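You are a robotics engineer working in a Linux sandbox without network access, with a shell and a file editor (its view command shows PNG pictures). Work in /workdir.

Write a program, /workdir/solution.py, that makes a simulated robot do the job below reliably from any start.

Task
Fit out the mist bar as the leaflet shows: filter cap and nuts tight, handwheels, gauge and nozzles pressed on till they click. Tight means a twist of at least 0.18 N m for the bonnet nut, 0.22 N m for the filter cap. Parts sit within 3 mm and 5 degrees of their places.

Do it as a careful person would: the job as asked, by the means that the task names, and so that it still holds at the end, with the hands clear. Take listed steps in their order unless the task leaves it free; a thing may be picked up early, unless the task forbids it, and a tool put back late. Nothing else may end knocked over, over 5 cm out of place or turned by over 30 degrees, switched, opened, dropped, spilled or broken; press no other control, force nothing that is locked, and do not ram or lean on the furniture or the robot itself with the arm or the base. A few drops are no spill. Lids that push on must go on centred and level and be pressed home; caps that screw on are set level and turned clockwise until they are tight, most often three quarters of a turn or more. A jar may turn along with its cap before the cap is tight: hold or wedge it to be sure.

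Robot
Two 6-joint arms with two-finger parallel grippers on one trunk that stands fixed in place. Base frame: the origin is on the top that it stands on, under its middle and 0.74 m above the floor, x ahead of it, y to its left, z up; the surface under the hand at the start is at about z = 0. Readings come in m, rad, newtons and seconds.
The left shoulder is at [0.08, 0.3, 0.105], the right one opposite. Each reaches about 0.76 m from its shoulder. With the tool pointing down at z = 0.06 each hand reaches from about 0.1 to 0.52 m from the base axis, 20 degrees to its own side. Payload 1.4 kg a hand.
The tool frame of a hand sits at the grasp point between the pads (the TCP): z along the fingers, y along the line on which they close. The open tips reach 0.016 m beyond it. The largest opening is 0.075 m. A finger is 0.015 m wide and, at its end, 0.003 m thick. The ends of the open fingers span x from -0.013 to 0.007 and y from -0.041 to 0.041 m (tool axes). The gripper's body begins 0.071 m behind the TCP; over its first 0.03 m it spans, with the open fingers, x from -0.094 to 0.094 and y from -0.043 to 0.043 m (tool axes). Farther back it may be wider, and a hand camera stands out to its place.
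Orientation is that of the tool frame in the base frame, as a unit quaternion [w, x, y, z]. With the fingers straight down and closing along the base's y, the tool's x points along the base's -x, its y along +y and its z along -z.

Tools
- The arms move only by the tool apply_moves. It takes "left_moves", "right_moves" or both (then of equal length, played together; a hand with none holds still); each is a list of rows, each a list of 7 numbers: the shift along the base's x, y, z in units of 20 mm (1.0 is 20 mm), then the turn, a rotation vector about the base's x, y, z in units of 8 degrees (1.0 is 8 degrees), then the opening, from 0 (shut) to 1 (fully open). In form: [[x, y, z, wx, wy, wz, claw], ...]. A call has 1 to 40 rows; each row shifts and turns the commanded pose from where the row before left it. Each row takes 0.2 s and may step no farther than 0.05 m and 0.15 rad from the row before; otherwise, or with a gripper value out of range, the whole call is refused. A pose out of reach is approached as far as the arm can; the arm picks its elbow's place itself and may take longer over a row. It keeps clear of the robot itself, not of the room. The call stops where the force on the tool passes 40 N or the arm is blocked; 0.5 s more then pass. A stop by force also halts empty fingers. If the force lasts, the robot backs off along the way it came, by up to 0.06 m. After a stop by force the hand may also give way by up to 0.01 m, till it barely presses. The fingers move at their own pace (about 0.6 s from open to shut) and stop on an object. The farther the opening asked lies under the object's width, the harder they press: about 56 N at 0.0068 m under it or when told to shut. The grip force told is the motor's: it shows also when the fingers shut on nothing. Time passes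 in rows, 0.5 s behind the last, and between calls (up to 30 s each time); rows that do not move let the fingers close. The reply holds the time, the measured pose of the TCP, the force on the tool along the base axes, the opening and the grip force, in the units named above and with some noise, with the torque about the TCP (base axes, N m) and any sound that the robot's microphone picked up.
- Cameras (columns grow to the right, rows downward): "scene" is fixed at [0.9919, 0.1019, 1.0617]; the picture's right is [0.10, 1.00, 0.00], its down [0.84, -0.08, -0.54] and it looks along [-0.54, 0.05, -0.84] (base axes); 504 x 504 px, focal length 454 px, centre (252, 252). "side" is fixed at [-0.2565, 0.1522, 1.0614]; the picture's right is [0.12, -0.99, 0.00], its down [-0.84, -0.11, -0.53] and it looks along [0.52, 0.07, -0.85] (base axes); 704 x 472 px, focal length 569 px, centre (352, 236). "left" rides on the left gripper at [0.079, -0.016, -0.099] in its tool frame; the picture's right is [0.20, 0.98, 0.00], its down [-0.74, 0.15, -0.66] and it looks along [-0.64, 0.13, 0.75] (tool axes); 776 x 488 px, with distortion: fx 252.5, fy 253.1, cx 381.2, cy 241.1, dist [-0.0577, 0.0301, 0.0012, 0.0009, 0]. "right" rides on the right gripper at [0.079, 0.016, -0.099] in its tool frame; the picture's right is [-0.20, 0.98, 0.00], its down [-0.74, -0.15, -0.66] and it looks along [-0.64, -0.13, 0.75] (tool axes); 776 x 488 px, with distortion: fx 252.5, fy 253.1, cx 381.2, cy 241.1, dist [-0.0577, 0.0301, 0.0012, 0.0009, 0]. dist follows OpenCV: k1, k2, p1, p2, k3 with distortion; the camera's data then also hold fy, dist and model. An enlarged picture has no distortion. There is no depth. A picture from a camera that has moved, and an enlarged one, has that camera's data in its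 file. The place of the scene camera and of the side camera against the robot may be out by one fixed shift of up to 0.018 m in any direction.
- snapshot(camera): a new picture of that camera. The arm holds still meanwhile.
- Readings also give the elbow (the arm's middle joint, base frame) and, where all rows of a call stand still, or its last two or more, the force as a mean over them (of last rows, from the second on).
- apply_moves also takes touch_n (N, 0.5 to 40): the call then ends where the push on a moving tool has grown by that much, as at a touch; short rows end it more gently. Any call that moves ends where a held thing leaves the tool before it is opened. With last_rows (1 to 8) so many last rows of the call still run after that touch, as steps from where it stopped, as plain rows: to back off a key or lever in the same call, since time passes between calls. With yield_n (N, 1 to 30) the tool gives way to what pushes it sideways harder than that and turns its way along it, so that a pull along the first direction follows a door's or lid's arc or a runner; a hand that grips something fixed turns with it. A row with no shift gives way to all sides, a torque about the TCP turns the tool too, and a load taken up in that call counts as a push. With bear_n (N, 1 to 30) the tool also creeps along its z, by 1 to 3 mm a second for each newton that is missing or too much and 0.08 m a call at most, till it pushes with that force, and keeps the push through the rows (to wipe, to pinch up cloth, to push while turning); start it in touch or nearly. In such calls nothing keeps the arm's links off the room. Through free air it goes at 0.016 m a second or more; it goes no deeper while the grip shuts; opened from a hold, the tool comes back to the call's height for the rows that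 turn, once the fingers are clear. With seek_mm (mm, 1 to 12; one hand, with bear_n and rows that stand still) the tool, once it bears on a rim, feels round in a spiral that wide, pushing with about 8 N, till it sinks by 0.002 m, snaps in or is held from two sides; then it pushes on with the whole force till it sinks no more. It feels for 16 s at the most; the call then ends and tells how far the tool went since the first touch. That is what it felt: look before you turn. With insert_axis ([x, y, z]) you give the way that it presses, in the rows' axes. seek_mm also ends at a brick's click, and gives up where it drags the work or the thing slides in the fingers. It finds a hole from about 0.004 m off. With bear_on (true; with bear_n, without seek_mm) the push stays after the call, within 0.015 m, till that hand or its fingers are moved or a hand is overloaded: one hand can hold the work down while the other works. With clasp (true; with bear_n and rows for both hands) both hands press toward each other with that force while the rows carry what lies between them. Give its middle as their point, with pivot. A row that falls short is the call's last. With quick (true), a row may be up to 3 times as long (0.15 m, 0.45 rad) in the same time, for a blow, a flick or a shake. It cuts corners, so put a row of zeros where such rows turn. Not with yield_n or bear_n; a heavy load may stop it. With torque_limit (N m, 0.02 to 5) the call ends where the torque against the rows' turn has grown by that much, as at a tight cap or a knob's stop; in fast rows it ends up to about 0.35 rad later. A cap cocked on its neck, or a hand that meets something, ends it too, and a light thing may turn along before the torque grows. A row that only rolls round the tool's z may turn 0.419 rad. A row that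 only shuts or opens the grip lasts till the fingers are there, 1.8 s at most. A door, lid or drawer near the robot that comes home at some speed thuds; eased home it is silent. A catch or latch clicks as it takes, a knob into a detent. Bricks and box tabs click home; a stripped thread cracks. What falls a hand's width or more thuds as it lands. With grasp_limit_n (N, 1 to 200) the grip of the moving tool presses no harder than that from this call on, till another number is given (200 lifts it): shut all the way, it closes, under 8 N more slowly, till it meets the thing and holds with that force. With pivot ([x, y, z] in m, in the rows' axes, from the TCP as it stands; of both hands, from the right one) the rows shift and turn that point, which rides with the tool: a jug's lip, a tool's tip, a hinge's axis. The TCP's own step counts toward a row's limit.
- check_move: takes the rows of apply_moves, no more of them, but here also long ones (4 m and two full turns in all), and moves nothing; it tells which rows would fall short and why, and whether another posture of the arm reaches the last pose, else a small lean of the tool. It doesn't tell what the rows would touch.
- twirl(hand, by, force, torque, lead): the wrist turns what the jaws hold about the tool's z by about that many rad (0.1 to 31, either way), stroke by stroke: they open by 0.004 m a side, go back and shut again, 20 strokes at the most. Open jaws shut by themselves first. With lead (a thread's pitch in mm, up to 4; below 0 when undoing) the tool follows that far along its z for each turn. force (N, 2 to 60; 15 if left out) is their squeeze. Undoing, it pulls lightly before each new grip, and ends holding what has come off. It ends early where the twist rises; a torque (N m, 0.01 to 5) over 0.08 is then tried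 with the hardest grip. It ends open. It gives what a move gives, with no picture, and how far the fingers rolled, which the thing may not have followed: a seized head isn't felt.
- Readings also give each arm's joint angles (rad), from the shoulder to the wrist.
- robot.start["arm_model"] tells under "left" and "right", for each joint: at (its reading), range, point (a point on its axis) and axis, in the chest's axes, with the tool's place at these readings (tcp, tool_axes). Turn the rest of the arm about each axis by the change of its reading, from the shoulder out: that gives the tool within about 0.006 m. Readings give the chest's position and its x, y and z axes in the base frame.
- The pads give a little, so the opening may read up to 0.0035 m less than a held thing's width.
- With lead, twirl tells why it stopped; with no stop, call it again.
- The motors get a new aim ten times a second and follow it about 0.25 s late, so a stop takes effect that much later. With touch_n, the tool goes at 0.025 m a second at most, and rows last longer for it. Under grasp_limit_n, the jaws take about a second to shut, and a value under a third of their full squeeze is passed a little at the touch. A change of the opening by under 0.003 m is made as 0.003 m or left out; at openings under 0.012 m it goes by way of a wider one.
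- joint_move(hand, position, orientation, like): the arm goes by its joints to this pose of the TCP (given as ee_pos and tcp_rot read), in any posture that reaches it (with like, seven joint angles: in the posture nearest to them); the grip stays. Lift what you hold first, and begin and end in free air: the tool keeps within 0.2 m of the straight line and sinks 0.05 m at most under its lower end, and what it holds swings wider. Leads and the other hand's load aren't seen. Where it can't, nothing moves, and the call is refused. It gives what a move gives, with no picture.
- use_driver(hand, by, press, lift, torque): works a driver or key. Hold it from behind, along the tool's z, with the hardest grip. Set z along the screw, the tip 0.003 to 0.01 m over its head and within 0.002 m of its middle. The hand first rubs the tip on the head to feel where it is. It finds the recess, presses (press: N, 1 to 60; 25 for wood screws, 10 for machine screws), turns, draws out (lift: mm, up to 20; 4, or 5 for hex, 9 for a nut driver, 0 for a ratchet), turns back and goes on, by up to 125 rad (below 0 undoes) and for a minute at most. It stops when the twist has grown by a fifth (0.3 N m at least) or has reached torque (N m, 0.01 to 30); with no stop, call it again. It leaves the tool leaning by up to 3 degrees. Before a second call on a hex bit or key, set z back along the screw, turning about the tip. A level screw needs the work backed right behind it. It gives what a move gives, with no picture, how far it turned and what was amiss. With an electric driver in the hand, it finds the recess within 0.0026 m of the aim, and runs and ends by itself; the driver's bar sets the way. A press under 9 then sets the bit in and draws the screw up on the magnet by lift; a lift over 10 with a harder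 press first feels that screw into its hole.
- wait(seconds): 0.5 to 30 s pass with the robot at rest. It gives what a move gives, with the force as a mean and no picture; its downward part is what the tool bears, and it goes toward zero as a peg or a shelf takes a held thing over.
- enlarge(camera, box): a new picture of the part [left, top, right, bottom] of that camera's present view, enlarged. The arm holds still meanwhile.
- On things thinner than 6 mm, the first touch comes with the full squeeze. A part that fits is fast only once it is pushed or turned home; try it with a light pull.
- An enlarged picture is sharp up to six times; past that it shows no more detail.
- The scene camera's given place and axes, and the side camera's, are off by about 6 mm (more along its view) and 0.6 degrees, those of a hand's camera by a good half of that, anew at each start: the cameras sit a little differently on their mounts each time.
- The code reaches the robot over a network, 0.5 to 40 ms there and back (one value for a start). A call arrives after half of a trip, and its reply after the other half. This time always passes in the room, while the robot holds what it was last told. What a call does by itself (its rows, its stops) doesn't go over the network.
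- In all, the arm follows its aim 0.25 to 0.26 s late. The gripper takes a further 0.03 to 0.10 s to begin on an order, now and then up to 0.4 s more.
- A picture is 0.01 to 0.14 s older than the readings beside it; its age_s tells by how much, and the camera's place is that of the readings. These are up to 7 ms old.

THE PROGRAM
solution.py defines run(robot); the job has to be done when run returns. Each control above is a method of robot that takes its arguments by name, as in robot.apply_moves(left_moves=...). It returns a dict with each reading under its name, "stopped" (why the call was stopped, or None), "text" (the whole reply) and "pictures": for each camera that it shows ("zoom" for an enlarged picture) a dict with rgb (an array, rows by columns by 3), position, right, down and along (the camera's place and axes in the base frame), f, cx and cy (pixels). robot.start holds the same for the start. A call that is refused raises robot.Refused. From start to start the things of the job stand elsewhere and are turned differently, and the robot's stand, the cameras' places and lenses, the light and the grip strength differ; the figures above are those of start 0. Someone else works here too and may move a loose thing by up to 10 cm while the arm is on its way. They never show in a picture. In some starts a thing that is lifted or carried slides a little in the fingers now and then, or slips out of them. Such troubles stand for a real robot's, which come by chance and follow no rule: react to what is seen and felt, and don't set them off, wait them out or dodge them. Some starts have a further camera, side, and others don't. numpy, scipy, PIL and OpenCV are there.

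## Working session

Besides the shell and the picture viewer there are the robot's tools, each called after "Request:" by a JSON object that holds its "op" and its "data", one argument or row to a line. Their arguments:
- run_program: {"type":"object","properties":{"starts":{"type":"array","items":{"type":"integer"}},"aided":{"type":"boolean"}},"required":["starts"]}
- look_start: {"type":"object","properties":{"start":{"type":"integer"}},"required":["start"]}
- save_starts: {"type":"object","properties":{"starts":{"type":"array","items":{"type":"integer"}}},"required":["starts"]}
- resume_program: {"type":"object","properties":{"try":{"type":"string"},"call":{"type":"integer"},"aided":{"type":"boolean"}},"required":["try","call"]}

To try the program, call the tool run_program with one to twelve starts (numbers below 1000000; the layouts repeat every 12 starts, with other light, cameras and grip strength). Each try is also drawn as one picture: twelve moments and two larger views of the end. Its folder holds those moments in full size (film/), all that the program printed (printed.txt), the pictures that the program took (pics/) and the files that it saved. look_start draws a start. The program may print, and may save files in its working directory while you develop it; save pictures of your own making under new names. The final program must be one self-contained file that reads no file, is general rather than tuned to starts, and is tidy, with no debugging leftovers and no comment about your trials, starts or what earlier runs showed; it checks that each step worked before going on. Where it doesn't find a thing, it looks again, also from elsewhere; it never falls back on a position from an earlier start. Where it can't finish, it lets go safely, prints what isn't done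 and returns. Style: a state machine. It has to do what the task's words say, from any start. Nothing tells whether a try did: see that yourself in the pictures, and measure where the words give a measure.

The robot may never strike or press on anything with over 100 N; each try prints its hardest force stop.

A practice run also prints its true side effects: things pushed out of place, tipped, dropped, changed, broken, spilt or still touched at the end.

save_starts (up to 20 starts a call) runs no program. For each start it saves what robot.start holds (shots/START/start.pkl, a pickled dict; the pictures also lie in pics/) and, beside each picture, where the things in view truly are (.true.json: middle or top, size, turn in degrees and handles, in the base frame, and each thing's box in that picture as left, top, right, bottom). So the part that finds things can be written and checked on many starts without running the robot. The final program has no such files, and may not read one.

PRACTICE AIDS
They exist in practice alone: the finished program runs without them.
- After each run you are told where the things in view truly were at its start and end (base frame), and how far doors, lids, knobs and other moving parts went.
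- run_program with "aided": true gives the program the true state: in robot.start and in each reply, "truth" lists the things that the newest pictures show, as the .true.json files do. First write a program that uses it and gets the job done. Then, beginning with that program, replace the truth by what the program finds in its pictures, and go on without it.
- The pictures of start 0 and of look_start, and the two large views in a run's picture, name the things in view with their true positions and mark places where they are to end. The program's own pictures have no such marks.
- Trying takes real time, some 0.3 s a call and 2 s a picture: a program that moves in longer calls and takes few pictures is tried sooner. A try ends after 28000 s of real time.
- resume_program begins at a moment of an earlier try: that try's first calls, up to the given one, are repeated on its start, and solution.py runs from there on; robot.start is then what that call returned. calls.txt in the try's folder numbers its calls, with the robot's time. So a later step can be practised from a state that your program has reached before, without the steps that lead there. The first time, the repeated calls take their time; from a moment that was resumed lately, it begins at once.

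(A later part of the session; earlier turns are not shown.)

```bash
cd /workdir && cat src/g_arm.py src/i_plan.py
```

```text
# ---------------------------------------------------------------- arms

VERBOSE = False  #D
OPEN = 0.075
FAST, SLOW = 0.04, 0.01
STIFFNESS = np.array([80.0, 80, 80, 10, 10, 10])
FRICTION, FRICTION_PER_LOAD = np.array([8, 5, 9, 10, 12, 11]) * MM, np.array([2, 2, 1.5, 7, 7, 7]) * MM
FLEX = np.array([1.1, 1.0, 3.0, 5.0]) * MM
PLAY = np.array([3.5, 1, 0.4, 1, 1, 1.6]) * MM


class Calibration:
    """A Kalman filter for the place of the bar, and for each arm's joint offsets, camera mount and give under load."""

    def __init__(self):
        self.state = np.r_[np.zeros(3), np.zeros(12), FLEX, np.zeros(12), FLEX]
        self.loosen()

    def loosen(self):
        arm = [0.01, 0.012, 0.02, 0.03, 0.03, 0.06] + [0.004] * 3 + [0.006] * 3 + [0.0004, 0.0005, 0.003, 0.003]
        self.doubt = np.diag(np.r_[0.02, 0.02, 0.06, arm, arm] ** 2)

    @staticmethod
    def span(side):
        return np.arange(16) + (3 if side == "left" else 19)

    def bar(self, state=None):
        x, y, yaw = (self.state if state is None else state)[:3]
        return frame(rot_z(yaw), (x, y, 0))

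    def learn(self, view, solids, seen, others, noise, guess=None):
        """Fits solids to a view; `seen` gives their pose as a function of the state. Returns the fit if it is sound."""
        pose = seen(self.state)
        slopes = np.array([step_between(pose, seen(self.state + step)) for step in np.eye(len(self.state)) * 1e-6]).T / 1e-6
        doubt = slopes @ self.doubt @ slopes.T + noise
        reach = np.clip(2.5 * math.sqrt(np.linalg.eigvalsh(doubt[:3, :3])[-1]), 2 * MM, 10 * MM)
        fit = Fit(view, Body(solids, pose), others, doubt, reach, guess(pose, reach) if guess else None)
        if fit.match < 0.45 or fit.points < 30:
            return None
        softening = np.linalg.inv(np.eye(6) + fit.knowledge @ noise)
        self.doubt = np.linalg.inv(np.linalg.inv(self.doubt) + slopes.T @ softening @ fit.knowledge @ slopes)
        self.doubt = (self.doubt + self.doubt.T) / 2
        self.state = self.state + self.doubt @ slopes.T @ softening @ fit.evidence
        return fit


class Arm:
    """One arm. Poses and joint angles are the true ones as far as the calibration knows them; the aim that is
    sent to the motors leads them by each joint's sag, friction and play."""

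    def __init__(self, robot, side, calibration):
        self.robot, self.side, self.calibration = robot, side, calibration
        self.lens = robot.start["pictures"][side]
        self.read, self.play = None, np.zeros(6)
        self.sag, self.stickiness, self.push, self.lead = np.zeros(6), np.ones(6), np.zeros(6), np.zeros(6)
        self.take(robot.start)
        self.aim, self.opening, self.adrift, self.heard = self.read.copy(), OPEN, False, ""
        self.mount = inverse(tool_pose(side, self.read)) @ picture_pose(self.lens)
        self.held = None

    def take(self, reply):
        """Keeps the readings of a reply."""
        side, sign = self.side, -SIDES[self.side]
        q = reply[side + "_joint angles"]
        rough = np.array([sign * q[0], q[1], q[3], q[4], sign * (q[5] - math.pi / 2), sign * q[6]])
        slopes = jacobian(side, rough)[:3]
        read = rough + slopes.T @ np.linalg.solve(slopes @ slopes.T + 0.12 ** 2 * np.eye(3), reply[side + "_ee_pos"] - tool_pose(side, rough)[:3, 3])
        if self.read is not None:
            self.play = np.clip(self.play - (read - self.read), -PLAY, PLAY)
        self.read, self.gap = read, reply[side + "_finger_gap"]
        self.wrench = np.r_[reply[side + "_contact_force"], reply[side + "_torque"]]
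        self.reply = reply

    def bias(self, torques, state=None):
        """How far the joints are beyond their readings when they bear these torques."""
        own = (self.calibration.state if state is None else state)[self.calibration.span(self.side)]
        return own[:6] + np.r_[0, own[12:], 0] * torques

    def true(self, reading, state=None):
        return reading + self.bias(gravity(self.side, reading), state)

    def load(self, joints, push):
        """The joint torques that make a push: a force, and its moment about the base's origin."""
        return jacobian(self.side, joints).T @ np.r_[push[:3], push[3:] - np.cross(tool_pose(self.side, joints)[:3, 3], push[:3])]

    @property
    def joints(self):
        return self.read + self.play + self.bias(gravity(self.side, self.read) - self.load(self.read, self.push))

    @property
    def pose(self):
        return tool_pose(self.side, self.joints)

    def camera_in_tool(self, state=None):
        state = self.calibration.state if state is None else state
        return stepped(self.mount, state[self.calibration.span(self.side)[6:12]])

    def camera(self, reading, state=None):
        return tool_pose(self.side, self.true(reading, state)) @ self.camera_in_tool(state)

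    def rows_to(self, aims):
        rows, last = [], self.aim
        for aim in aims:
            span = step_between(*tool_pose(self.side, np.array([last, aim])))
            count = 1 + int(max(norm(span[:3]) / 0.042, norm(span[3:]) / 0.13, np.abs(aim - last).max() / 0.2))
            poses = tool_pose(self.side, np.linspace(last, aim, count + 1))
            rows += [np.r_[step_between(a, b) / np.repeat([0.02, 8 * DEG], 3), self.opening / OPEN].tolist()
                     for a, b in zip(poses, poses[1:])]
            last = aim
        return rows

    def anchor(self):
        """After a call that was cut short the motors' aim is unknown: sets it to where the arm is."""
        if self.adrift:
            self.aim, self.adrift = self.read.copy(), False
            pose = tool_pose(self.side, self.aim)
            turn = np.roll(Rotation.from_matrix(pose[:3, :3]).as_quat(), 1)
            try:
                self.take(self.robot.joint_move(hand=self.side, position=pose[:3, 3].tolist(), orientation=turn.tolist(),
                                                like=self.reply[self.side + "_joint angles"]))
            except self.robot.Refused:
                self.adrift = True

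    def send(self, aims, opening=None, **options):
        """Plays aims (joint angles as read) as rows. Tells whether all of them were played."""
        self.anchor()
        self.opening = self.opening if opening is None else float(np.clip(opening, 0, OPEN))
        rows, self.aim = self.rows_to(aims), aims[-1]
        for first in range(0, len(rows), 40):
            reply = self.robot.apply_moves(**{self.side + "_moves": rows[first:first + 40]}, **options)
            self.take(reply)
            self.heard += " ".join(line for line in reply["text"].splitlines() if "sound" in line or "heard" in line)
            if reply["stopped"] or "out of reach" in reply["text"]:
                note('cut short:', reply['stopped'], [l for l in reply['text'].splitlines() if 'reach' in l])  #D
                self.aim, self.adrift, self.push = self.read.copy(), True, np.zeros(6)
                return False
        return True

    def reaches(self, path):
        """Asks the robot whether it would follow a path of joint angles without meeting itself."""
        self.anchor()
        rows = self.rows_to([joints - self.bias(gravity(self.side, joints)) for joints in path])
        return "every row is in reach" in self.robot.check_move(**{self.side + "_moves": rows[:40]})["text"]

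    def follow(self, *legs, rest=2, free=True, push=(0,) * 6, **options):
        """Goes along legs, each a path of joint angles and its pace in metres a row, while its push (a force, and
        its moment about the base's origin) changes to the one given. In free air it learns the joints' friction."""
        self.anchor()
        goals, push = [self.joints], np.array(push, float)
        for path, pace in legs:
            goals += list(eased(self.side, np.r_[goals[-1:], np.atleast_2d(path)], pace))
        ramp = 1 + int(norm(push[:3] - self.push[:3]) / 3)
        goals += goals[-1:] * max(ramp + 1 - len(goals), 0)
        aims, last, turned, way, slack = [], goals[0], goals[0], np.zeros(6), -self.play
        for row, goal in enumerate(goals[1:], 1):
            moved = np.abs(goal - last) > 1.5 * MM
            turned = np.where(moved & (np.sign(goal - last) != way), last, turned)
            way, last = np.where(moved, np.sign(goal - last), way), np.where(moved, goal, last)
            slack = np.where(way == 0, slack, way * PLAY)
            load = self.load(goal, self.push + (push - self.push) * min(row / ramp, 1))
            borne = gravity(self.side, goal) - load
            friction = FRICTION + FRICTION_PER_LOAD * np.abs(borne)
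            self.lead = way * friction * self.stickiness
            aims.append(goal - self.bias(borne) + self.sag + slack + self.lead + load / STIFFNESS)
        self.push = push
        played = self.send(aims + aims[-1:] * rest + [aims[-1] - self.lead], **options)
        short = (goals[-1] - self.joints) * (np.abs(goals[-1] - turned) > 12 * MM) * np.abs(way)
        note('   short', short * 1e3, 'way', way.astype(int), 'free' if free else '') if VERBOSE else 0  #D
        if played and free and goals[-1][2] > 1.1:
            short = np.clip(short, -8 * MM, 8 * MM)
            self.sag = np.clip(self.sag + 0.15 * short, -0.01, 0.01)
            self.stickiness = np.clip(self.stickiness + 0.15 * way * short / friction, 0.5, 1.8)
        return played

    def exerted(self):
        """The force and the torque (about the TCP) that the joints' springs put on the tool."""
        return np.linalg.lstsq(jacobian(self.side, self.joints).T, STIFFNESS * (self.aim - self.read - self.sag), rcond=1e-3)[0]

    def dip(self, point, depth):
        """Lowers a point of the tool by the shoulder joint alone; the others stick and keep it on its way."""
        return self.follow((self.joints + np.eye(6)[1] * depth / -self.slopes(point)[2, 1], 0.004), free=False)

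    def slopes(self, point):
        """How a point of the tool moves with each joint."""
        slopes = jacobian(self.side, self.joints)
        return slopes[:3] + np.cross(slopes[3:].T, self.pose[:3, :3] @ point).T

    def line_to(self, pose, start=None):
        """The joint angles along a straight line to a pose of the tool."""
        start = self.pose if start is None else start
        span = step_between(start, pose)
        count = 1 + int(max(norm(span[:3]) / 0.004, norm(span[3:]) / 0.04))
        return solve_joints(self.side, np.array([stepped(start, span * (i + 1) / count) for i in range(count)]))[0]

    def go(self, pose, pace=0.015, **options):
        return self.follow((self.line_to(pose), pace), **options)

    def unswung(self, pose, point):
        """A pose, leaned a little about a point of the tool where that spares a move of the base joint, which has much play."""
        swing, wrist, pivot = self.joints[0], carry(pose, -TCP), carry(pose, point)
        sideways = np.array([-math.sin(swing), math.cos(swing), 0])
        axis = np.cross(wrist - pivot, sideways)
        lean = -axis * ((wrist - shoulder(self.side)) @ sideways) / (axis @ axis)
        return frame(rot_vec(lean), pivot) @ shifted(pose, -pivot) if norm(lean) < 1.3 * DEG else pose

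    def nudge(self, point, goal, within):
        """Turns the wrist, which moves more finely than the arm, till a dip would take a point of the tool to a goal."""
        for _ in range(5):
            slopes, miss = self.slopes(point), goal - carry(self.pose, point)
            turn = np.linalg.solve(slopes[:, [1, 3, 4]].T @ slopes[:, [1, 3, 4]] + 0.01 ** 2 * np.eye(3), slopes[:, [1, 3, 4]].T @ miss)[1:]
            if norm((miss - slopes[:, 1] * miss[2] / slopes[2, 1])[:2]) < within:
                return True
            if not self.follow((self.joints + np.r_[0, 0, 0, np.clip(turn, -0.03, 0.03), 0], FAST)):
                break
        return False

    def grip(self, opening, **options):
        """Works the fingers while the arm stands still."""
        self.anchor()
        self.send([self.aim] * 3, opening, **options)

    def look(self, points=None, margin=0.01):
        """A picture from the hand, enlarged on some points if any are given."""
        height, width = self.lens["rgb"].shape[:2]
        reading = self.read + self.play
        pose = self.camera(reading)
        low, high = np.zeros(2), np.array([width, height], float)
        if points is not None:
            local = carry(inverse(pose), np.atleast_2d(points))
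            depth = np.maximum(local[:, 2:], 0.03)
            slope = np.clip(local[:, :2] / depth, -1.5, 1.5)
            square = (slope ** 2).sum(1, keepdims=True)
            k1, k2 = self.lens["dist"][:2]
            pixels = slope * (1 + k1 * square + k2 * square ** 2) * self.lens["f"] + [self.lens["cx"], self.lens["cy"]]
            rim = margin / depth * self.lens["f"]
            first, last = (pixels - rim).min(0), (pixels + rim).max(0)
            half = high / 2 * np.clip(((last - first) / high).max(), 1 / 6, 1)
            middle = np.clip((first + last) / 2, half, high - half)
            low, high = np.maximum(middle - half, 0), np.minimum(middle + half, high)
        reply = self.robot.enlarge(camera=self.side, box=[*map(float, low), *map(float, high)])
        view = View(reply["pictures"]["zoom"], pose)
        view.arm, view.reading, view.gap = self, reading, self.gap
        return view


def pushing(point, force, twist=0.0):
    """A downward push at a point, with a clockwise twist."""
    return -np.r_[force * UP, np.cross(point, force * UP) + twist * UP]


def eased(side, path, pace):
    """The rows that lead along a path of joint angles, beginning and ending gently."""
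    travel = np.linalg.norm(np.diff(tool_pose(side, path)[:, :3, 3], axis=0), axis=1)
    along = np.r_[0, np.cumsum(np.maximum(travel, 0.3 * np.linalg.norm(np.diff(path, axis=0), axis=1)) + 1e-9)]
    count = math.ceil(along[-1] / pace) + 2 * (along[-1] > pace)
    steps = np.minimum(np.minimum(np.arange(count) + 1, count - np.arange(count)), 3)
    return np.array([np.interp(np.cumsum(steps) / steps.sum() * along[-1], along, angles) for angles in path.T]).T


def picture_pose(picture):
    axes = np.c_[picture["right"], picture["down"], picture["along"]]
    return frame(Rotation.from_matrix(axes).as_matrix(), picture["position"])


# ---------------------------------------------------------------- routes

PARKED = np.array([0, -0.72, 1.85, 1.44, 0, 0])


class Room:
    """What one arm has to keep clear of."""

    def __init__(self, scene, arm, leave_out=()):
        self.scene, self.arm, self.side = scene, arm, arm.side
        other = scene.other(arm)
        links = link_poses(other.side, other.joints)
        robot = [Body(STAND, np.eye(4)), Body(ARM_FOOT, frame(None, shoulder(other.side) * [1, 1, 0])),
                 Body(PALM + WRIST + fingers(OPEN), links[-1])] + [Body(solids, links[i]) for i, solids in LIMBS]
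        self.robot = [obstacle for body in robot for obstacle in obstacles_of(body, 3 * MM)]
        self.foot = obstacles_of(Body(ARM_FOOT, frame(None, shoulder(arm.side) * [1, 1, 0])), 3 * MM)
        bar = scene.bar
        self.things = obstacles_of(Body(BAR, bar)) + obstacles_of(Body(HOSE + WALL, bar), 3 * MM)
        for thing in scene.fitted:
            self.things += [] if thing in leave_out else obstacles_of(Body(thing.solids, bar @ thing.pose))
        for thing in scene.loose:
            self.things += [] if thing in leave_out else obstacles_of(thing, 0.6 * thing.blur + 2 * MM * (thing.kind is LEAFLET))
        if not scene.all_of(LEAFLET):
            self.things += obstacles_of(Body(LEAFLET.solids, bar @ at_mm(40, 150)), 0.04) + obstacles_of(Body(LEAFLET.solids, bar @ at_mm(40, 220)), 0.06)

    def from_robot(self, joints, tool_balls):
        """The clearance between the hand and the rest of the robot."""
        links = link_poses(self.side, joints)
        hand = placed(links[-1], tool_balls)
        local = (hand[..., :3] - links[1][..., None, :3, 3]) @ links[1][..., :3, :3]
        local[..., 2] -= np.clip(local[..., 2], 0, 0.26)
        own = (np.linalg.norm(local, axis=-1) - hand[..., 3] - 0.05).min(-1)
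        return np.minimum(own, np.minimum(clearance(hand, self.foot, 0.05), clearance(arm_balls(self.side, joints, tool_balls), self.robot, 0.05)))

    def clear(self, joints, tool_balls):
        """The clearance of each set of joint angles from things, and its height over the table."""
        balls = arm_balls(self.side, joints, tool_balls)
        return (np.minimum(clearance(balls, self.things), self.from_robot(joints, tool_balls)),
                height_over_table(balls[..., :len(tool_balls), :]) - self.scene.floor)

    def tool_balls(self):
        arm = self.arm
        balls = hand_balls(self.side, max(arm.gap, arm.opening))
        return np.r_[balls, placed(arm.held.in_tool, part_balls(arm.held.kind))] if arm.held else balls

    def route(self, start, goal):
        """Joint angles to pass on a free way between two sets of them, or None."""
        balls, chance = self.tool_balls(), np.random.default_rng(0)
        ends = np.array([start, goal])
        spare, places = np.minimum(*self.clear(ends, balls)), tool_pose(self.side, ends)[:, :3, 3]

        def free(a, b):
            joints = np.linspace(a, b, 2 + int(np.abs(b - a) @ [40, 40, 35, 20, 15, 10]))
            away = np.linalg.norm(tool_pose(self.side, joints)[:, None, :3, 3] - places, axis=-1)
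            needed = np.minimum((spare - 1.5 * MM + 0.15 * away).min(1), 0.022)
            return (np.minimum(joints - LOWEST, HIGHEST - joints) > -0.03).all() and (np.minimum(*self.clear(joints, balls)) > needed).all()

        if free(start, goal):
            return [goal]
        exits = [[], []]
        for attempt in range(70):
            for end, found, others in zip(ends, exits, exits[::-1]):
                via = end - [0, 0.12 * (attempt + 1), 0, 0, 0, 0] if attempt < 4 else (
                    end + (PARKED * [0, 1, 1, 1, 1, 1] + end * [1, 0, 0, 0, 0, 0] - end) * chance.uniform(0, 0.9)
                    + chance.normal(size=6) * [0.2, 0.15, 0.3, 0.2, 0.2, 0.3] - [0, 0.1, 0.15, 0, 0, 0])
                via = np.clip(via, LOWEST + 0.03, HIGHEST - 0.03)
                if free(end, via):
                    found.append(via)
                    for across in [ends[int(found is exits[0])]] + others[-3:]:
                        if free(via, across):
                            path = [via, across] if found is exits[0] else [across, via]
                            return [q for q in path if q is not start and norm(q - start) > 1e-9 and norm(q - goal) > 1e-9] + [goal]
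        return None

    def travel(self, goal, before=(), after=(), **options):
        """Takes the arm to joint angles by a free way, between other legs. Tells whether it got there."""
        arm = self.arm
        start = np.atleast_2d(before[-1][0])[-1] if before else arm.joints
        vias = self.route(start, goal)
        if vias is None:
            return False
        legs = [*before, *((via, FAST) for via in vias), *after]
        corners = np.array([arm.joints] + [np.atleast_2d(path)[-1] for path, _ in legs])
        dense = np.concatenate([np.linspace(a, b, 9)[1:] for a, b in zip(corners, corners[1:])])
        if self.from_robot(dense, self.tool_balls()).min() < 0.04 and not arm.reaches(dense):
            return False
        return arm.follow(*legs, **options)

    def outlooks(self, chance, count=400):
        """Postures, high and clear of everything, from which the hand may look at the table."""
        joints = chance.uniform([-1.7, -0.6, 0.6, 0.6, -0.7, -1.9], [1.7, 1.0, 2.3, 1.45, 0.7, 1.9], (count, 6))
        joints = joints[tool_pose(self.side, joints)[:, 2, 2] < -0.45]
        beside, height = self.clear(joints, self.tool_balls())
        return joints[(beside > 0.028) & (height > 0.025) & (height + self.scene.floor > 0.1)]

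    def camera_view(self, joints):
        return View(self.arm.lens, tool_pose(self.side, joints) @ self.arm.camera_in_tool())
```

```bash
cd /workdir && cat src/h_find.py src/k_survey.py
```

```text
# ---------------------------------------------------------------- what is where

POSTURE_NOISE = doubt_of(0.7 * MM, 0.17 * DEG)
CELLS = np.array(list(itertools.product(np.arange(-0.6, 0.72, 0.025), np.arange(-0.37, 0.31, 0.025), [0.01])))


class Thing:
    """A loose thing, where it was last seen, and how far off that may be."""

    def __init__(self, kind, pose):
        self.kind, self.solids, self.pose = kind, kind.solids, pose
        self.blur, self.sightings, self.failures = 0.01, 0, []

    @property
    def middle(self):
        return carry(self.pose, self.kind.middle)

    @property
    def lying(self):
        return abs(self.pose[2, 2]) < 0.7


class Scene:
    """The arms, the bar with what has been fitted to it, and the loose things."""

    def __init__(self, robot):
        self.calibration = Calibration()
        self.arms = [Arm(robot, side, self.calibration) for side in SIDES]
        self.loose, self.fitted = [], []
        self.unseen = np.ones(len(CELLS))
        self.floor = 0.1

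    @property
    def bar(self):
        return self.calibration.bar()

    def all_of(self, kind):
        return [thing for thing in self.loose if thing.kind is kind]

    def other(self, arm):
        return self.arms[arm is self.arms[0]]

    def look(self, arm, points=None, margin=0.01):
        view = arm.look(points, margin)
        view.other_joints = self.other(arm).joints
        return view

    def robot_in(self, view):
        """The robot's own bodies as they stood when a picture was taken."""
        arm, other = view.arm, self.other(view.arm)
        tool = view.pose @ inverse(arm.camera_in_tool())
        bodies = [Body(fingers(view.gap) + PALM, tool), Body(STAND, np.eye(4))]
        for side, joints in ((arm.side, arm.true(view.reading)), (other.side, view.other_joints)):
            links = link_poses(side, joints)
            bodies += [Body(ARM_FOOT, frame(None, shoulder(side) * [1, 1, 0]))] + [Body(solids, links[i]) for i, solids in LIMBS]
        bodies.append(Body(fingers(OPEN) + PALM + WRIST, links[-1]))
        return bodies + ([Body(arm.held.solids, tool @ arm.held.in_tool)] if arm.held else [])

    def fixed(self, bar):
        return [Body(BAR + HOSE + WALL, bar)] + [Body(thing.solids, bar @ thing.pose) for thing in self.fitted]

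    def see_fingers(self, view):
        """Learns the camera's mount from the fingers in a picture."""
        arm = view.arm
        return self.calibration.learn(view, fingers(view.gap), lambda state: view.pose @ inverse(arm.camera_in_tool(state)),
                                      [Body(PALM, view.pose @ inverse(arm.camera_in_tool()))], doubt_of(0.3 * MM, 0.25 * DEG))

    def spot_bar(self, views):
        """Finds the bar by its row of coloured sockets."""
        best, found = 0.0, None
        for view in views:
            backdrop = Backdrop(view, self.robot_in(view))
            blue, orange = ([view.on_level(pixel, 0.045)[0] for pixel, _, _ in backdrop.spots(HUES.index(hue), 2.5 * MM)]
                            for hue in ("blue", "orange"))
            for a, b, end in itertools.product(blue, orange, (0, 3)):
                if abs(norm(a - b) - 0.07) < 0.018:
                    along = (b - a) * (1 if end == 0 else -1)
                    pose = frame(rot_z(math.atan2(along[1], along[0])), a * [1, 1, 0]) @ inverse(at_mm(*NOZZLES_AT[end][0]))
                    pose = backdrop.slide(BAR_SKIN, pose, 0.015, 5 * DEG, (0.07, 0.03, 0))
                    (gain,), (agree,), (seen,) = backdrop.rate(BAR_SKIN, pose[None])
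                    if agree > 0.3 and seen > 0.5 and gain * agree > best:
                        best, found = gain * agree, pose
        if found is not None:
            self.calibration.state[:3] = *found[:2, 3], math.atan2(found[1, 0], found[0, 0])
        return found is not None

    def see_bar(self, view):
        """Learns from the bar in a picture, and shifts the view so that it agrees with the bar's pose."""
        def seen(state):
            return view.pose @ inverse(view.arm.camera(view.reading, state)) @ self.calibration.bar(state)

        def guess(pose, reach):
            return pose if reach < 6 * MM else Backdrop(view, others).slide(BAR_SKIN, pose, 3 * reach, 4 * DEG, (0.05, 0.03, 0))

        view.pose = view.arm.camera(view.reading)
        others = self.robot_in(view) + self.fixed(self.bar)[1:] + [Body(HOSE, self.bar)] + self.loose
        fit = self.calibration.learn(view, BAR, seen, others, POSTURE_NOISE, guess)
        view.pose = view.arm.camera(view.reading) if fit is None else self.bar @ inverse(fit.pose) @ view.pose
        view.slip = view.arm.camera(view.reading) @ inverse(view.pose)
        return fit

    def resting_doubt(self, thing):
        """How a thing at rest may differ from its pose: freely along its level, but little in height and tilt
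        unless it may be leaning on something."""
        if not isinstance(thing.kind, PartKind):
            return doubt_of([0.01, 0.01, 1 * MM], [0.3 * DEG, 0.3 * DEG, 6 * DEG])
        if not thing.lying:
            return doubt_of([5 * MM, 5 * MM, 1 * MM], 0.3 * DEG)
        props = obstacles_of(Body(BAR + HOSE, self.bar)) + [o for t in self.loose if t.kind in FIXTURES for o in obstacles_of(t)]
        leaning = clearance(placed(thing.pose, part_balls(thing.kind)), props) < 3 * MM
        return doubt_of([5 * MM, 5 * MM, (6 if leaning else 1) * MM], [(8 if leaning else 0.5) * DEG] * 2 + [10 * DEG])

    def measure(self, view, thing, others):
        """Fits a resting thing to a view."""
        far = norm(thing.middle - view.pose[:3, 3])
        fit = Fit(view, thing, others, self.resting_doubt(thing), 2 * MM + 3 * far / view.f)
        sound = fit.match > 0.4 and fit.points > 6
        if sound:
            thing.pose, thing.blur = fit.pose, blur_at(view, thing)
        return sound

    def see_seat(self, view, seat):
        """Shifts a view so that it agrees with the post of a seat and with what stands on it. Tells whether that worked."""
        def here(pose):
            return norm(pose[:2, 3] - seat.pose[:2, 3]) < 5 * MM and pose[2, 2] > 0.9

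        solids = [solid for solid in BAR if isinstance(solid, Lathe) and here(solid.pose)]
        others = [Body([solid for solid in BAR + HOSE + WALL if solid not in solids], self.bar)] + self.robot_in(view) + self.loose
        others += [Body(thing.solids, self.bar @ thing.pose) for thing in self.fitted if not here(thing.pose)]
        solids += [thing.solids[0].moved(thing.pose) for thing in self.fitted if here(thing.pose)]
        mouth = self.bar @ shifted(seat.pose, (seat.entry - seat.home) * UP)
        fit = Fit(view, Body(solids, self.bar), others, doubt_about(mouth, self.bar, 1.2 * MM, 0.3 * DEG), 4 * MM)
        note('seat', round(fit.match, 2), round(fit.points), (carry(inverse(mouth) @ fit.pose @ inverse(self.bar), mouth[:3, 3])) * 1e3)  #D
        shot(view, 'seat', [Body(solids, fit.pose)], others)  #D
        if fit.match > 0.35 and fit.points > 15:
            view.pose = self.bar @ inverse(fit.pose) @ view.pose
            view.slip = view.arm.camera(view.reading) @ inverse(view.pose)
        return fit.match > 0.35 and fit.points > 15

    def see_held(self, view):
        """Fits the held part to a view. Tells whether that worked."""
        arm, held = view.arm, view.arm.held
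        tool = view.pose @ inverse(arm.camera_in_tool())
        others = self.robot_in(view)[:-1] + self.fixed(self.bar) + self.loose
        pose = tool @ held.in_tool
        for wide in (1, 3):
            doubt = doubt_about(tool @ frame(None, (0, 0, 0.009)), pose, np.array([1.5 * wide, 0.5, 1.5 * wide]) * MM, np.array([1, 4 * wide, 1]) * DEG)
            fit = Fit(view, Body(held.solids, pose), others, doubt, 3 * MM * wide)
            note('held', wide, round(fit.match, 2), round(fit.points), step_between(held.in_tool, inverse(tool) @ fit.pose) * 1e3)  #D
            shot(view, 'held', [Body(held.solids, fit.pose)], others)  #D
            if fit.match > 0.45 and fit.points > 15:
                held.in_tool = inverse(tool) @ fit.pose
                return True
        return False

    def notice(self, view, groups=(FIXTURES, PARTS)):
        """Follows up the known loose things in a picture, and looks for new ones."""
        fixed = self.robot_in(view) + self.fixed(self.bar)
        backdrop = Backdrop(view, fixed)
        for kinds in groups:
            known = [thing for thing in self.loose if thing.kind in kinds]
            for thing in sorted(known, key=lambda thing: norm(thing.middle - view.pose[:3, 3])):
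                if self.follow_up(backdrop, thing, fixed):
                    backdrop.add(thing, thing.kind)
                else:
                    self.loose.remove(thing)
            for hue in dict.fromkeys(kind.hue for kind in kinds):
                self.discover(backdrop, [kind for kind in kinds if kind.hue == hue], fixed)
        if PARTS in groups:
            self.cover(backdrop)

    def cover(self, backdrop):
        """Notes which places of the table a picture has shown."""
        view, cells = backdrop.view, carry(self.bar, CELLS)
        sight = sight_of(view, cells)
        pixels = np.where(sight[:, None] > 0, view.project(cells)[0], 0).astype(int) // backdrop.GRAIN
        bare = backdrop.paint[pixels[:, 1], pixels[:, 0]] == PAINT["table"]
        self.unseen *= 1 - sight * np.where(bare, 0.95, 0.4)

    def beside(self, thing):
        return [other for other in self.loose if other is not thing and norm(other.middle - thing.middle) < other.kind.reach + thing.kind.reach + 0.08]

    def follow_up(self, backdrop, thing, fixed):
        """Tells whether a thing may still be where it was, and takes its pose from this picture if that is the better one."""
        view, kind = backdrop.view, thing.kind
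        blur = blur_at(view, thing)
        _, (agree,), (seen,) = backdrop.rate(kind.skin, thing.pose[None])
        if seen < 0.45 or blur > 0.008:
            return True
        pose = thing.pose
        if agree < 0.8:
            pose = backdrop.slide(kind.skin, pose, 1.5 * (thing.blur + blur), 5 * DEG * (thing.lying or kind in FIXTURES), kind.middle)
            agree = backdrop.rate(kind.skin, pose[None])[1][0]
        if agree < (0.6 if kind in FIXTURES else 0.25):
            return seen < 0.7 or blur > max(2.5 * thing.blur, 0.004)
        thing.sightings += 1
        if blur < 1.1 * thing.blur and seen > 0.6:
            before, thing.pose = thing.pose, pose
            if not self.measure(view, thing, fixed + self.beside(thing)):
                thing.pose = before
        return True

    def discover(self, backdrop, kinds, fixed):
        """Tries the kinds of one hue on each spot of that hue that nothing known explains."""
        view, tried = backdrop.view, []
        for _ in range(12):
            spots = [spot for spot in backdrop.spots(kinds[0].hue, 0.3 * min(kind.spot for kind in kinds))
                     if all(norm(spot[0] - pixel) > 4 for pixel in tried) and on_top(self.bar, spot[2])]
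            if not spots:
                return
            pixel, size, place = max(spots, key=lambda spot: spot[1])
            tried.append(pixel)
            guesses = [self.guess(backdrop, kind, rest, pixel, place) for kind in kinds if 0.3 < size / kind.spot < 7
                       for rest in kind.rests]
            for _, thing in sorted(filter(None, guesses), key=lambda guess: -guess[0])[:2]:
                if self.measure(view, thing, fixed + self.beside(thing)) and self.admit(thing):
                    backdrop.add(thing, thing.kind)
                    break

    def admit(self, thing):
        """Takes in a new thing unless it would be inside another; of two that clash, the one seen better stays."""
        def depth_in(body):
            points = carry(thing.pose, thing.kind.skin.points[::3])
            return -min(obstacle.distance(points).min() for obstacle in obstacles_of(body))

        if max(map(depth_in, self.fixed(self.bar))) > 4 * MM + thing.blur:
            return False
        leaflets = [Body(EASEL, leaflet.pose) for leaflet in self.all_of(LEAFLET)]
        if thing.kind in PARTS and any(under(easel, thing.middle) for easel in leaflets):
            return False
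        clashes = [other for other in self.beside(thing) if (other.kind in PARTS) == (thing.kind in PARTS) and (
            depth_in(other) > 3 * MM or norm(other.middle - thing.middle) < 0.7 * min(other.kind.reach, thing.kind.reach))]
        if any(other.blur * (1.2 if other.kind is thing.kind else 0.6) < thing.blur for other in clashes):
            return any(other.kind is thing.kind for other in clashes)
        self.loose = [other for other in self.loose if other not in clashes] + [thing]
        if thing.kind is LEAFLET:
            self.loose = [other for other in self.loose if other is thing or not under(Body(EASEL, thing.pose), other.middle)]
        return True

    def guess(self, backdrop, kind, rest, pixel, behind):
        """The pose in which a kind, resting in one way, best explains a spot, if that is a likely one."""
        view, skin = backdrop.view, kind.skin
        round_ = isinstance(kind, PartKind) and abs(rest[2, 2]) > 0.7
        level = 0.028 if kind is RING and behind[2] > 0.015 else behind[2] if 0.005 < behind[2] < 0.025 and kind not in FIXTURES else 0
        poses = frames(turns(2, np.arange(0, 360, 360 if round_ else 15) * DEG), [0, 0, level]) @ rest
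        keys = np.flatnonzero(LIKENESS[skin.paint, kind.hue] > 0)
        keys = keys[np.linspace(0, len(keys) - 1, 60 if round_ else 16).astype(int)]
        points = skin.points[keys] @ np.swapaxes(poses[:, :3, :3], 1, 2) + poses[:, None, :3, 3]
        shifts = view.on_level(np.tile(pixel, (points[..., 0].size, 1)), points[..., 2].ravel()) - points.reshape(-1, 3)
        poses = frames(np.eye(3), shifts) @ poses.repeat(len(keys), 0)
        pose = poses[np.argmax(backdrop.rate(skin, poses)[0])]
        pose = backdrop.slide(skin, pose, 0.3 * kind.reach, 0 if round_ else 8 * DEG, kind.middle)
        (gain,), (agree,), (seen,) = backdrop.rate(skin, pose[None])
        thing = Thing(kind, pose)
        if agree < 0.5 or seen < 0.55 or gain < 0.25 * backdrop.area(skin, pose) or blur_at(view, thing) > 0.008:
            return None
        return gain * agree * (1 if rest is kind.rests[0] else 0.85), thing


def on_top(bar, place):
    x, y, _ = carry(inverse(bar), place)
    return -0.7 < x < 0.8 and -0.42 < y < 0.33 and place[2] < 0.03


def under(body, place):
    return obstacles_of(body)[0].distance(place[None])[0] < 0


def blur_at(view, thing):
    """How far off a thing's place may be when it is taken from this view."""
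    toward = view.pose[:3, 3] - thing.middle
    return 0.4 * MM + norm(toward) * (0.002 + 0.7 / view.f) / max(unit(toward)[2], 0.2) ** 0.7


def sight_of(view, cells):
    """How well (0 to 1) a view shows each of some places on the table."""
    pixels, depth = view.project(cells)
    toward = view.pose[:3, 3] - cells
    across, down = np.abs(pixels[:, 0] / view.width - 0.5), pixels[:, 1] / view.height
    shown = view.shows(pixels, 20) & (depth > 0.03) & ((down < 0.4) | (across > 0.3))
    return shown * np.minimum(toward[:, 2] / (toward ** 2).sum(1) / 2.2, 1) ** 2


# ---------------------------------------------------------------- the job

class Survey:
    """Looks round: finds the bar, calibrates the arms on it and finds the loose things."""

    def __init__(self, scene):
        self.scene, self.chance, self.views = scene, np.random.default_rng(1), []

    def find_bar(self):
        scene = self.scene
        for arm in scene.arms:
            arm.follow((PARKED, FAST), rest=3)
        for swing in (0, 0.5, -0.5, 1.0, -1.0):
            for arm in scene.arms:
                if swing:
                    arm.follow((PARKED + [swing, 0, 0, 0, 0, 0], FAST), rest=3)
                self.views.append(scene.look(arm))
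            if scene.spot_bar(self.views[-2:]):
                return True
        return False

    def bar_outlooks(self, room, count):
        """Postures that show the bar from near and differ from one another as much as can be."""
        marks = carry(self.scene.bar, np.array([(x, y, 40) for x, y in VALVES_AT + [FILTER_AT, GAUGE_AT] + [at for at, _ in NOZZLES_AT]]) * MM)
        joints = room.outlooks(self.chance, 1500)
        worth = np.array([sight_of(room.camera_view(q), marks).sum() for q in joints])
        joints = joints[np.argsort(-worth)[:max(count, min(8 * count, (worth > 0.55 * worth.max()).sum()))]]
        chosen = [joints[0]]
        while len(chosen) < min(count, len(joints)):
            apart = np.linalg.norm((joints[:, None] - chosen) * [1, 1, 1, 1.5, 1.5, 0.5], axis=-1).min(1)
            chosen.append(joints[np.argmax(apart)])
        return chosen[:1] + sorted(chosen[1:], key=lambda q: q[5])

    def calibrate(self):
        """Learns each arm's errors from its fingers and from views of the bar."""
        scene, finger_views, bar_views = self.scene, [], []
        arms = sorted(scene.arms, key=lambda arm: norm(shoulder(arm.side) - scene.bar[:3, 3]))
        for arm, count in zip(arms, (7, 3)):
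            for joints in self.bar_outlooks(Room(scene, arm), count):
                if Room(scene, arm).travel(joints, rest=4):
                    bar_views.append(scene.look(arm))
                    if sum(view.arm is arm for view in finger_views) < 3:
                        finger_views.append(scene.look(arm, carry(arm.pose, [(0, -0.04, 0.01), (0, 0.04, 0.01), (0, 0, -0.04)])))
                        scene.see_fingers(finger_views[-1])
                    scene.see_bar(bar_views[-1])
            Room(scene, arm).travel(PARKED)
        scene.calibration.loosen()
        for view in finger_views:
            scene.see_fingers(view)
        sound = sum(scene.see_bar(view) is not None for view in bar_views)
        for groups in ((FIXTURES,), (FIXTURES, PARTS)):
            for view in bar_views:
                scene.see_bar(view)
                scene.notice(view, groups)
        return sound >= 4

    def look_further(self):
        """Takes the picture that shows the most of what hasn't been seen well. Tells whether there was one to take."""
        scene = self.scene
        cells, options = carry(scene.bar, CELLS), []
        for arm in scene.arms:
            room = Room(scene, arm)
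            for joints in room.outlooks(self.chance) if not arm.held else ():
                options.append((sight_of(room.camera_view(joints), cells) @ scene.unseen / (4 + np.abs(joints - arm.joints).max()), arm, joints))
        for _, arm, joints in sorted(options, key=lambda option: -option[0])[:12]:
            if Room(scene, arm).travel(joints, rest=3):
                view = scene.look(arm)
                scene.see_bar(view)
                scene.notice(view)
                return True
        return False
```

```bash
cd /workdir && cat src/j_grasp.py
```

```text
# ---------------------------------------------------------------- grasps

PAD = np.array([(6.5, 15.5), (-6.5, 15.5), (-29.6, -12.6), (6.5, -12.6)]) * MM
SPINS = np.arange(36) * 10 * DEG
RISE = 0.035


class Grasps:
    """The ways to hold a kind by its round side: its pose in the tool, the width and height at which it
    is pinched, the tool's tilt against its axis, and a cost that grows as the touch gets shorter."""

    def __init__(self, kind):
        found, own = [], obstacles_of(Body(kind.solids, np.eye(4)))
        edges = np.roll(PAD, -1, 0) - PAD
        for radius, low, high in kind.holds:
            wider = [drum for drum in own if drum.half[0] > radius + 1.5 * MM]
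            heights = np.linspace(low + 2 * MM, high, 3 + int((high - low) / 0.012))
            for tilt, height, depth in itertools.product(np.arange(-180, 180, 7.5) * DEG, heights, (0.008, 0.011)):
                in_tool = frame(rot_y(math.pi + tilt), (0, 0, depth)) @ frame(None, (0, 0, -height))
                lines = carry(in_tool, [[(x, 0, z) for z in np.arange(low + 0.25 * MM, high, 0.5 * MM)] for x in (-2 * MM, 0, 2 * MM)])
                inward = (lines[..., None, 2] - PAD[:, 1]) * edges[:, 0] - (lines[..., None, 0] - PAD[:, 0]) * edges[:, 1]
                touch = (inward > 0).all(-1).sum(1).min() * 0.5 * MM
                hand = placed(inverse(in_tool), hand_balls("left", 2 * radius))
                if touch >= min(7 * MM, 0.7 * (high - low)) and clearance(hand, wider) > 2 * MM < clearance(hand[2 * len(FINGER_BALLS):], own):
                    found.append((in_tool, 2 * radius, height, tilt, 3 * (1 - min(touch / min(0.018, high - low), 1)) + 0.4 * (depth > 0.01)))
        self.in_tool, self.width, self.height, self.tilt, self.cost = map(np.array, zip(*found))

    def only(self, in_tool):
        """The one grasp that the hand has on a part."""
        twin = copy.copy(self)
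        twin.in_tool, twin.height, twin.tilt = in_tool[None], np.zeros(1), np.zeros(1)
        return twin

    def tools(self, skew):
        """The tool's pose against the part for each grasp and spin. With a skew the fingers come at a slant, and
        turn the part into line as they close."""
        pinch = frames(np.eye(3), self.height[:, None] * UP)
        slanted = pinch @ frame(rot_x(skew)) @ np.linalg.inv(self.in_tool @ pinch)
        return frames(turns(2, SPINS), np.zeros(3)) @ slanted[:, None]


grasps_of = functools.cache(Grasps)


def shortfall(value, least, enough):
    """A cost of 0 for a value that is enough, rising to 1 at the least, and endless below that."""
    return np.where(value < least, np.inf, (np.maximum(enough - value, 0) / (enough - least)) ** 2)


def levelled(pose):
    """The same pose of a turned part, spun so that its y is level."""
    across = np.cross(UP, pose[:3, 2]) if abs(pose[2, 2]) < 0.95 else np.cross(pose[:3, 2], [1, 0, 0])
    return frame(np.c_[np.cross(unit(across), pose[:3, 2]), unit(across), pose[:3, 2]], pose[:3, 3])


def tool_costs(room, tools, opening, rise, wanted=True):
    """What it costs to bring the hand straight down to each of some poses: endless where it can't be done."""
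    costs, hand = np.full(tools.shape[:-2], np.inf), hand_balls(room.side, opening)
    index = np.nonzero((tools[..., 2, 2] < -0.1) & wanted)
    (low, inside), (high, above) = (solve_joints(room.side, frame(None, UP * by) @ tools[index]) for by in (0, rise))
    cost = 3 * shortfall(np.minimum(inside, above + 0.01), 0.03, 0.15)
    live = np.flatnonzero(np.isfinite(cost))
    tips = hand[:, 2] > -0.008
    heights = tools[index][live, 2, :3] @ hand[:, :3].T + tools[index][live, 2, 3:] - hand[:, 3]
    cost[live] += 1.5 * shortfall(heights[:, tips].min(1), 0, 3 * MM) + 2 * shortfall(heights[:, ~tips].min(1), 2.5 * MM, 8 * MM)
    for joints in (low, high):
        live = np.flatnonzero(np.isfinite(cost))
        if len(live):
            cost[live] += 4 * shortfall(clearance(placed(tool_pose(room.side, joints[live]), hand[tips]), room.things, 6 * MM), 0.5 * MM, 6 * MM)
        live = np.flatnonzero(np.isfinite(cost))
        if len(live):
            cost[live] += 4 * shortfall(clearance(arm_balls(room.side, joints[live], hand[~tips]), room.things, 0.012), 2.5 * MM, 0.012)
    live = np.flatnonzero(np.isfinite(cost))
    if len(live):
        cost[live] += 4 * shortfall(room.from_robot(low[live], hand[::3]), 0, 0.03)
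    costs[index] = cost
    return costs


class Station:
    """A pose of a part at which an arm takes it or lets it go, and the cost of each grasp and spin there."""

    def __init__(self, room, kind, pose, spare, rise=RISE, wanted=None, skew=0.0):
        self.arm, self.grasps, self.pose, self.skew = room.arm, grasps_of(kind), levelled(pose), skew
        if room.arm.held:
            self.grasps = self.grasps.only(room.arm.held.in_tool)
        self.opening, self.rise = min(2 * kind.radius + spare, OPEN), rise
        self.tools = self.pose @ self.grasps.tools(skew)
        self.costs = tool_costs(room, self.tools, self.opening, rise, True if wanted is None else wanted[:, None])
        self.costs += 6 * self.tools[..., 2, 1] ** 2

    @property
    def best(self):
        return self.costs.min(1)

    def tool(self, grasp):
        return self.tools[grasp, np.argmin(self.costs[grasp])]


def seat_station(room, seat, wanted=None):
    """The station at a seat. There the tool should stand steeply, and for a thread have room to turn clockwise."""
    home = room.scene.bar @ seat.pose
    station = Station(room, seat.kind, home, 0.012 if seat.fixing == "screw" else 0.008, seat.over - seat.home + 0.012, wanted)
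    station.costs += 2.5 * station.grasps.tilt[:, None] ** 2
    if seat.fixing == "screw":
        ahead = np.cumprod([np.roll(station.costs < 9, step, 1) for step in range(13)], 0)
        station.stroke = (ahead.sum(0) - 1) * SPINS[1]
        station.costs = station.costs + 5 * shortfall(station.stroke, 25 * DEG, 120 * DEG)
    return station


class Move:
    """A part, and the grasp with which one arm takes it from one station to another (a seat, or a place on the table)."""

    def __init__(self, thing, pick, put, seat=None):
        self.thing, self.arm, self.pick, self.put, self.seat = thing, pick.arm, pick, put, seat
        costs = pick.best + put.best + pick.grasps.cost
        for arm, tool in thing.failures:
            costs += 3 * (arm is self.arm) * np.exp(-np.linalg.norm(pick.tools[np.arange(len(costs)), pick.costs.argmin(1), :3, :3] - tool[:3, :3], axis=(1, 2)) ** 2 / 0.3)
        self.grasp = np.argmin(costs)
        self.cost = costs[self.grasp]


def pick_station(scene, arm, thing):
    """The station at which a part lies. The fingers open less widely where they are short of room, and come at a
    slant where the arm can't reach otherwise."""
    room, kind = Room(scene, arm, [thing]), thing.kind
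    options = [Station(room, kind, thing.pose, 0.013)]
    if (options[0].best < 1).mean() < 0.2:
        options.append(Station(room, kind, thing.pose, 0.006))
        options[-1].costs += 2
    if min(option.best.min() for option in options) > 7 and kind is not RING and 0.45 < norm(thing.middle - shoulder(arm.side)) < 0.82:
        for skew, sign in itertools.product((12, 24, 36, 48, 60) if kind.height > 3 * kind.radius else (12,), (DEG, -DEG)):
            options.append(Station(Room(scene, arm), kind, thing.pose, 0.016 + skew * 0.7 * MM, skew=skew * sign))
            options[-1].costs += 3 + skew / 12
    return min(options, key=lambda station: -np.exp(-station.best / 2).sum())


def free_places(scene, thing, chance, count):
    """Poses in which a part could be laid on a clear, well seen bit of the table, the handiest first."""
    cells = carry(scene.bar, CELLS[scene.unseen < 0.3]) * [1, 1, 0]
    room = Room(scene, scene.arms[0], [thing])
    space = clearance(np.c_[cells + [0, 0, 0.015], np.zeros(len(cells))][:, None], room.things + room.robot + room.foot, 0.1) - thing.kind.reach
    out = np.array([np.linalg.norm(cells[:, :2] - shoulder(side)[:2], axis=1) for side in SIDES])
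    handy = (space > 0.02) & (np.abs(out - 0.39).min(0) < 0.13) & (out.min(0) > 0.2) & (cells[:, 0] > 0.12)
    costs = 3 * shortfall(space, 0, 0.06) + 3 * np.linalg.norm(cells - thing.middle, axis=1) + chance.uniform(0, 1.5, len(cells))
    for index in itertools.islice(itertools.cycle(np.flatnonzero(handy)[np.argsort(costs[handy])][:count]), count):
        rest = thing.kind.rests[-chance.integers(2)]
        yield frame(rot_z(chance.uniform(-math.pi, math.pi)), cells[index]) @ frame(None, -carry(rest, thing.kind.middle) * [1, 1, 0]) @ rest, costs[index] / 2


def plan_move(scene, seat, chance):
    """The best move that brings a part to a seat, or to a place from which that can be done."""
    puts = [seat_station(Room(scene, arm), seat) for arm in scene.arms]
    puts = [put for put in puts if np.isfinite(put.best).any()]
    picks = [(thing, pick_station(scene, arm, thing)) for thing in scene.all_of(seat.kind) for arm in scene.arms]
    picks = sorted(((thing, pick) for thing, pick in picks if np.isfinite(pick.best).any()), key=lambda pair: pair[1].best.min())
    moves = [Move(thing, pick, put, seat) for thing, pick in picks for put in puts if put.arm is pick.arm and not pick.skew]
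    for thing, pick in picks[:2]:
        for pose, cost in free_places(scene, thing, chance, 40):
            if min((move.cost for move in moves), default=np.inf) < 11:
                break
            move = Move(thing, pick, Station(Room(scene, pick.arm, [thing]), thing.kind, pose, 0.01, wanted=np.isfinite(pick.best)))
            if np.isfinite(move.cost):
                onward = [Move(Thing(thing.kind, pose), Station(Room(scene, put.arm, [thing]), thing.kind, pose, 0.013, wanted=np.isfinite(put.best)), put)
                          for put in puts]
                righting = thing.pose[2, 2] < -0.5 < pose[2, 2]
                move.cost += cost + 3 + min([later.cost for later in onward] + [30 if righting else np.inf])
                moves.append(move)
    best = min(moves, key=lambda move: move.cost, default=None)
    return best if best and np.isfinite(best.cost) else None
```

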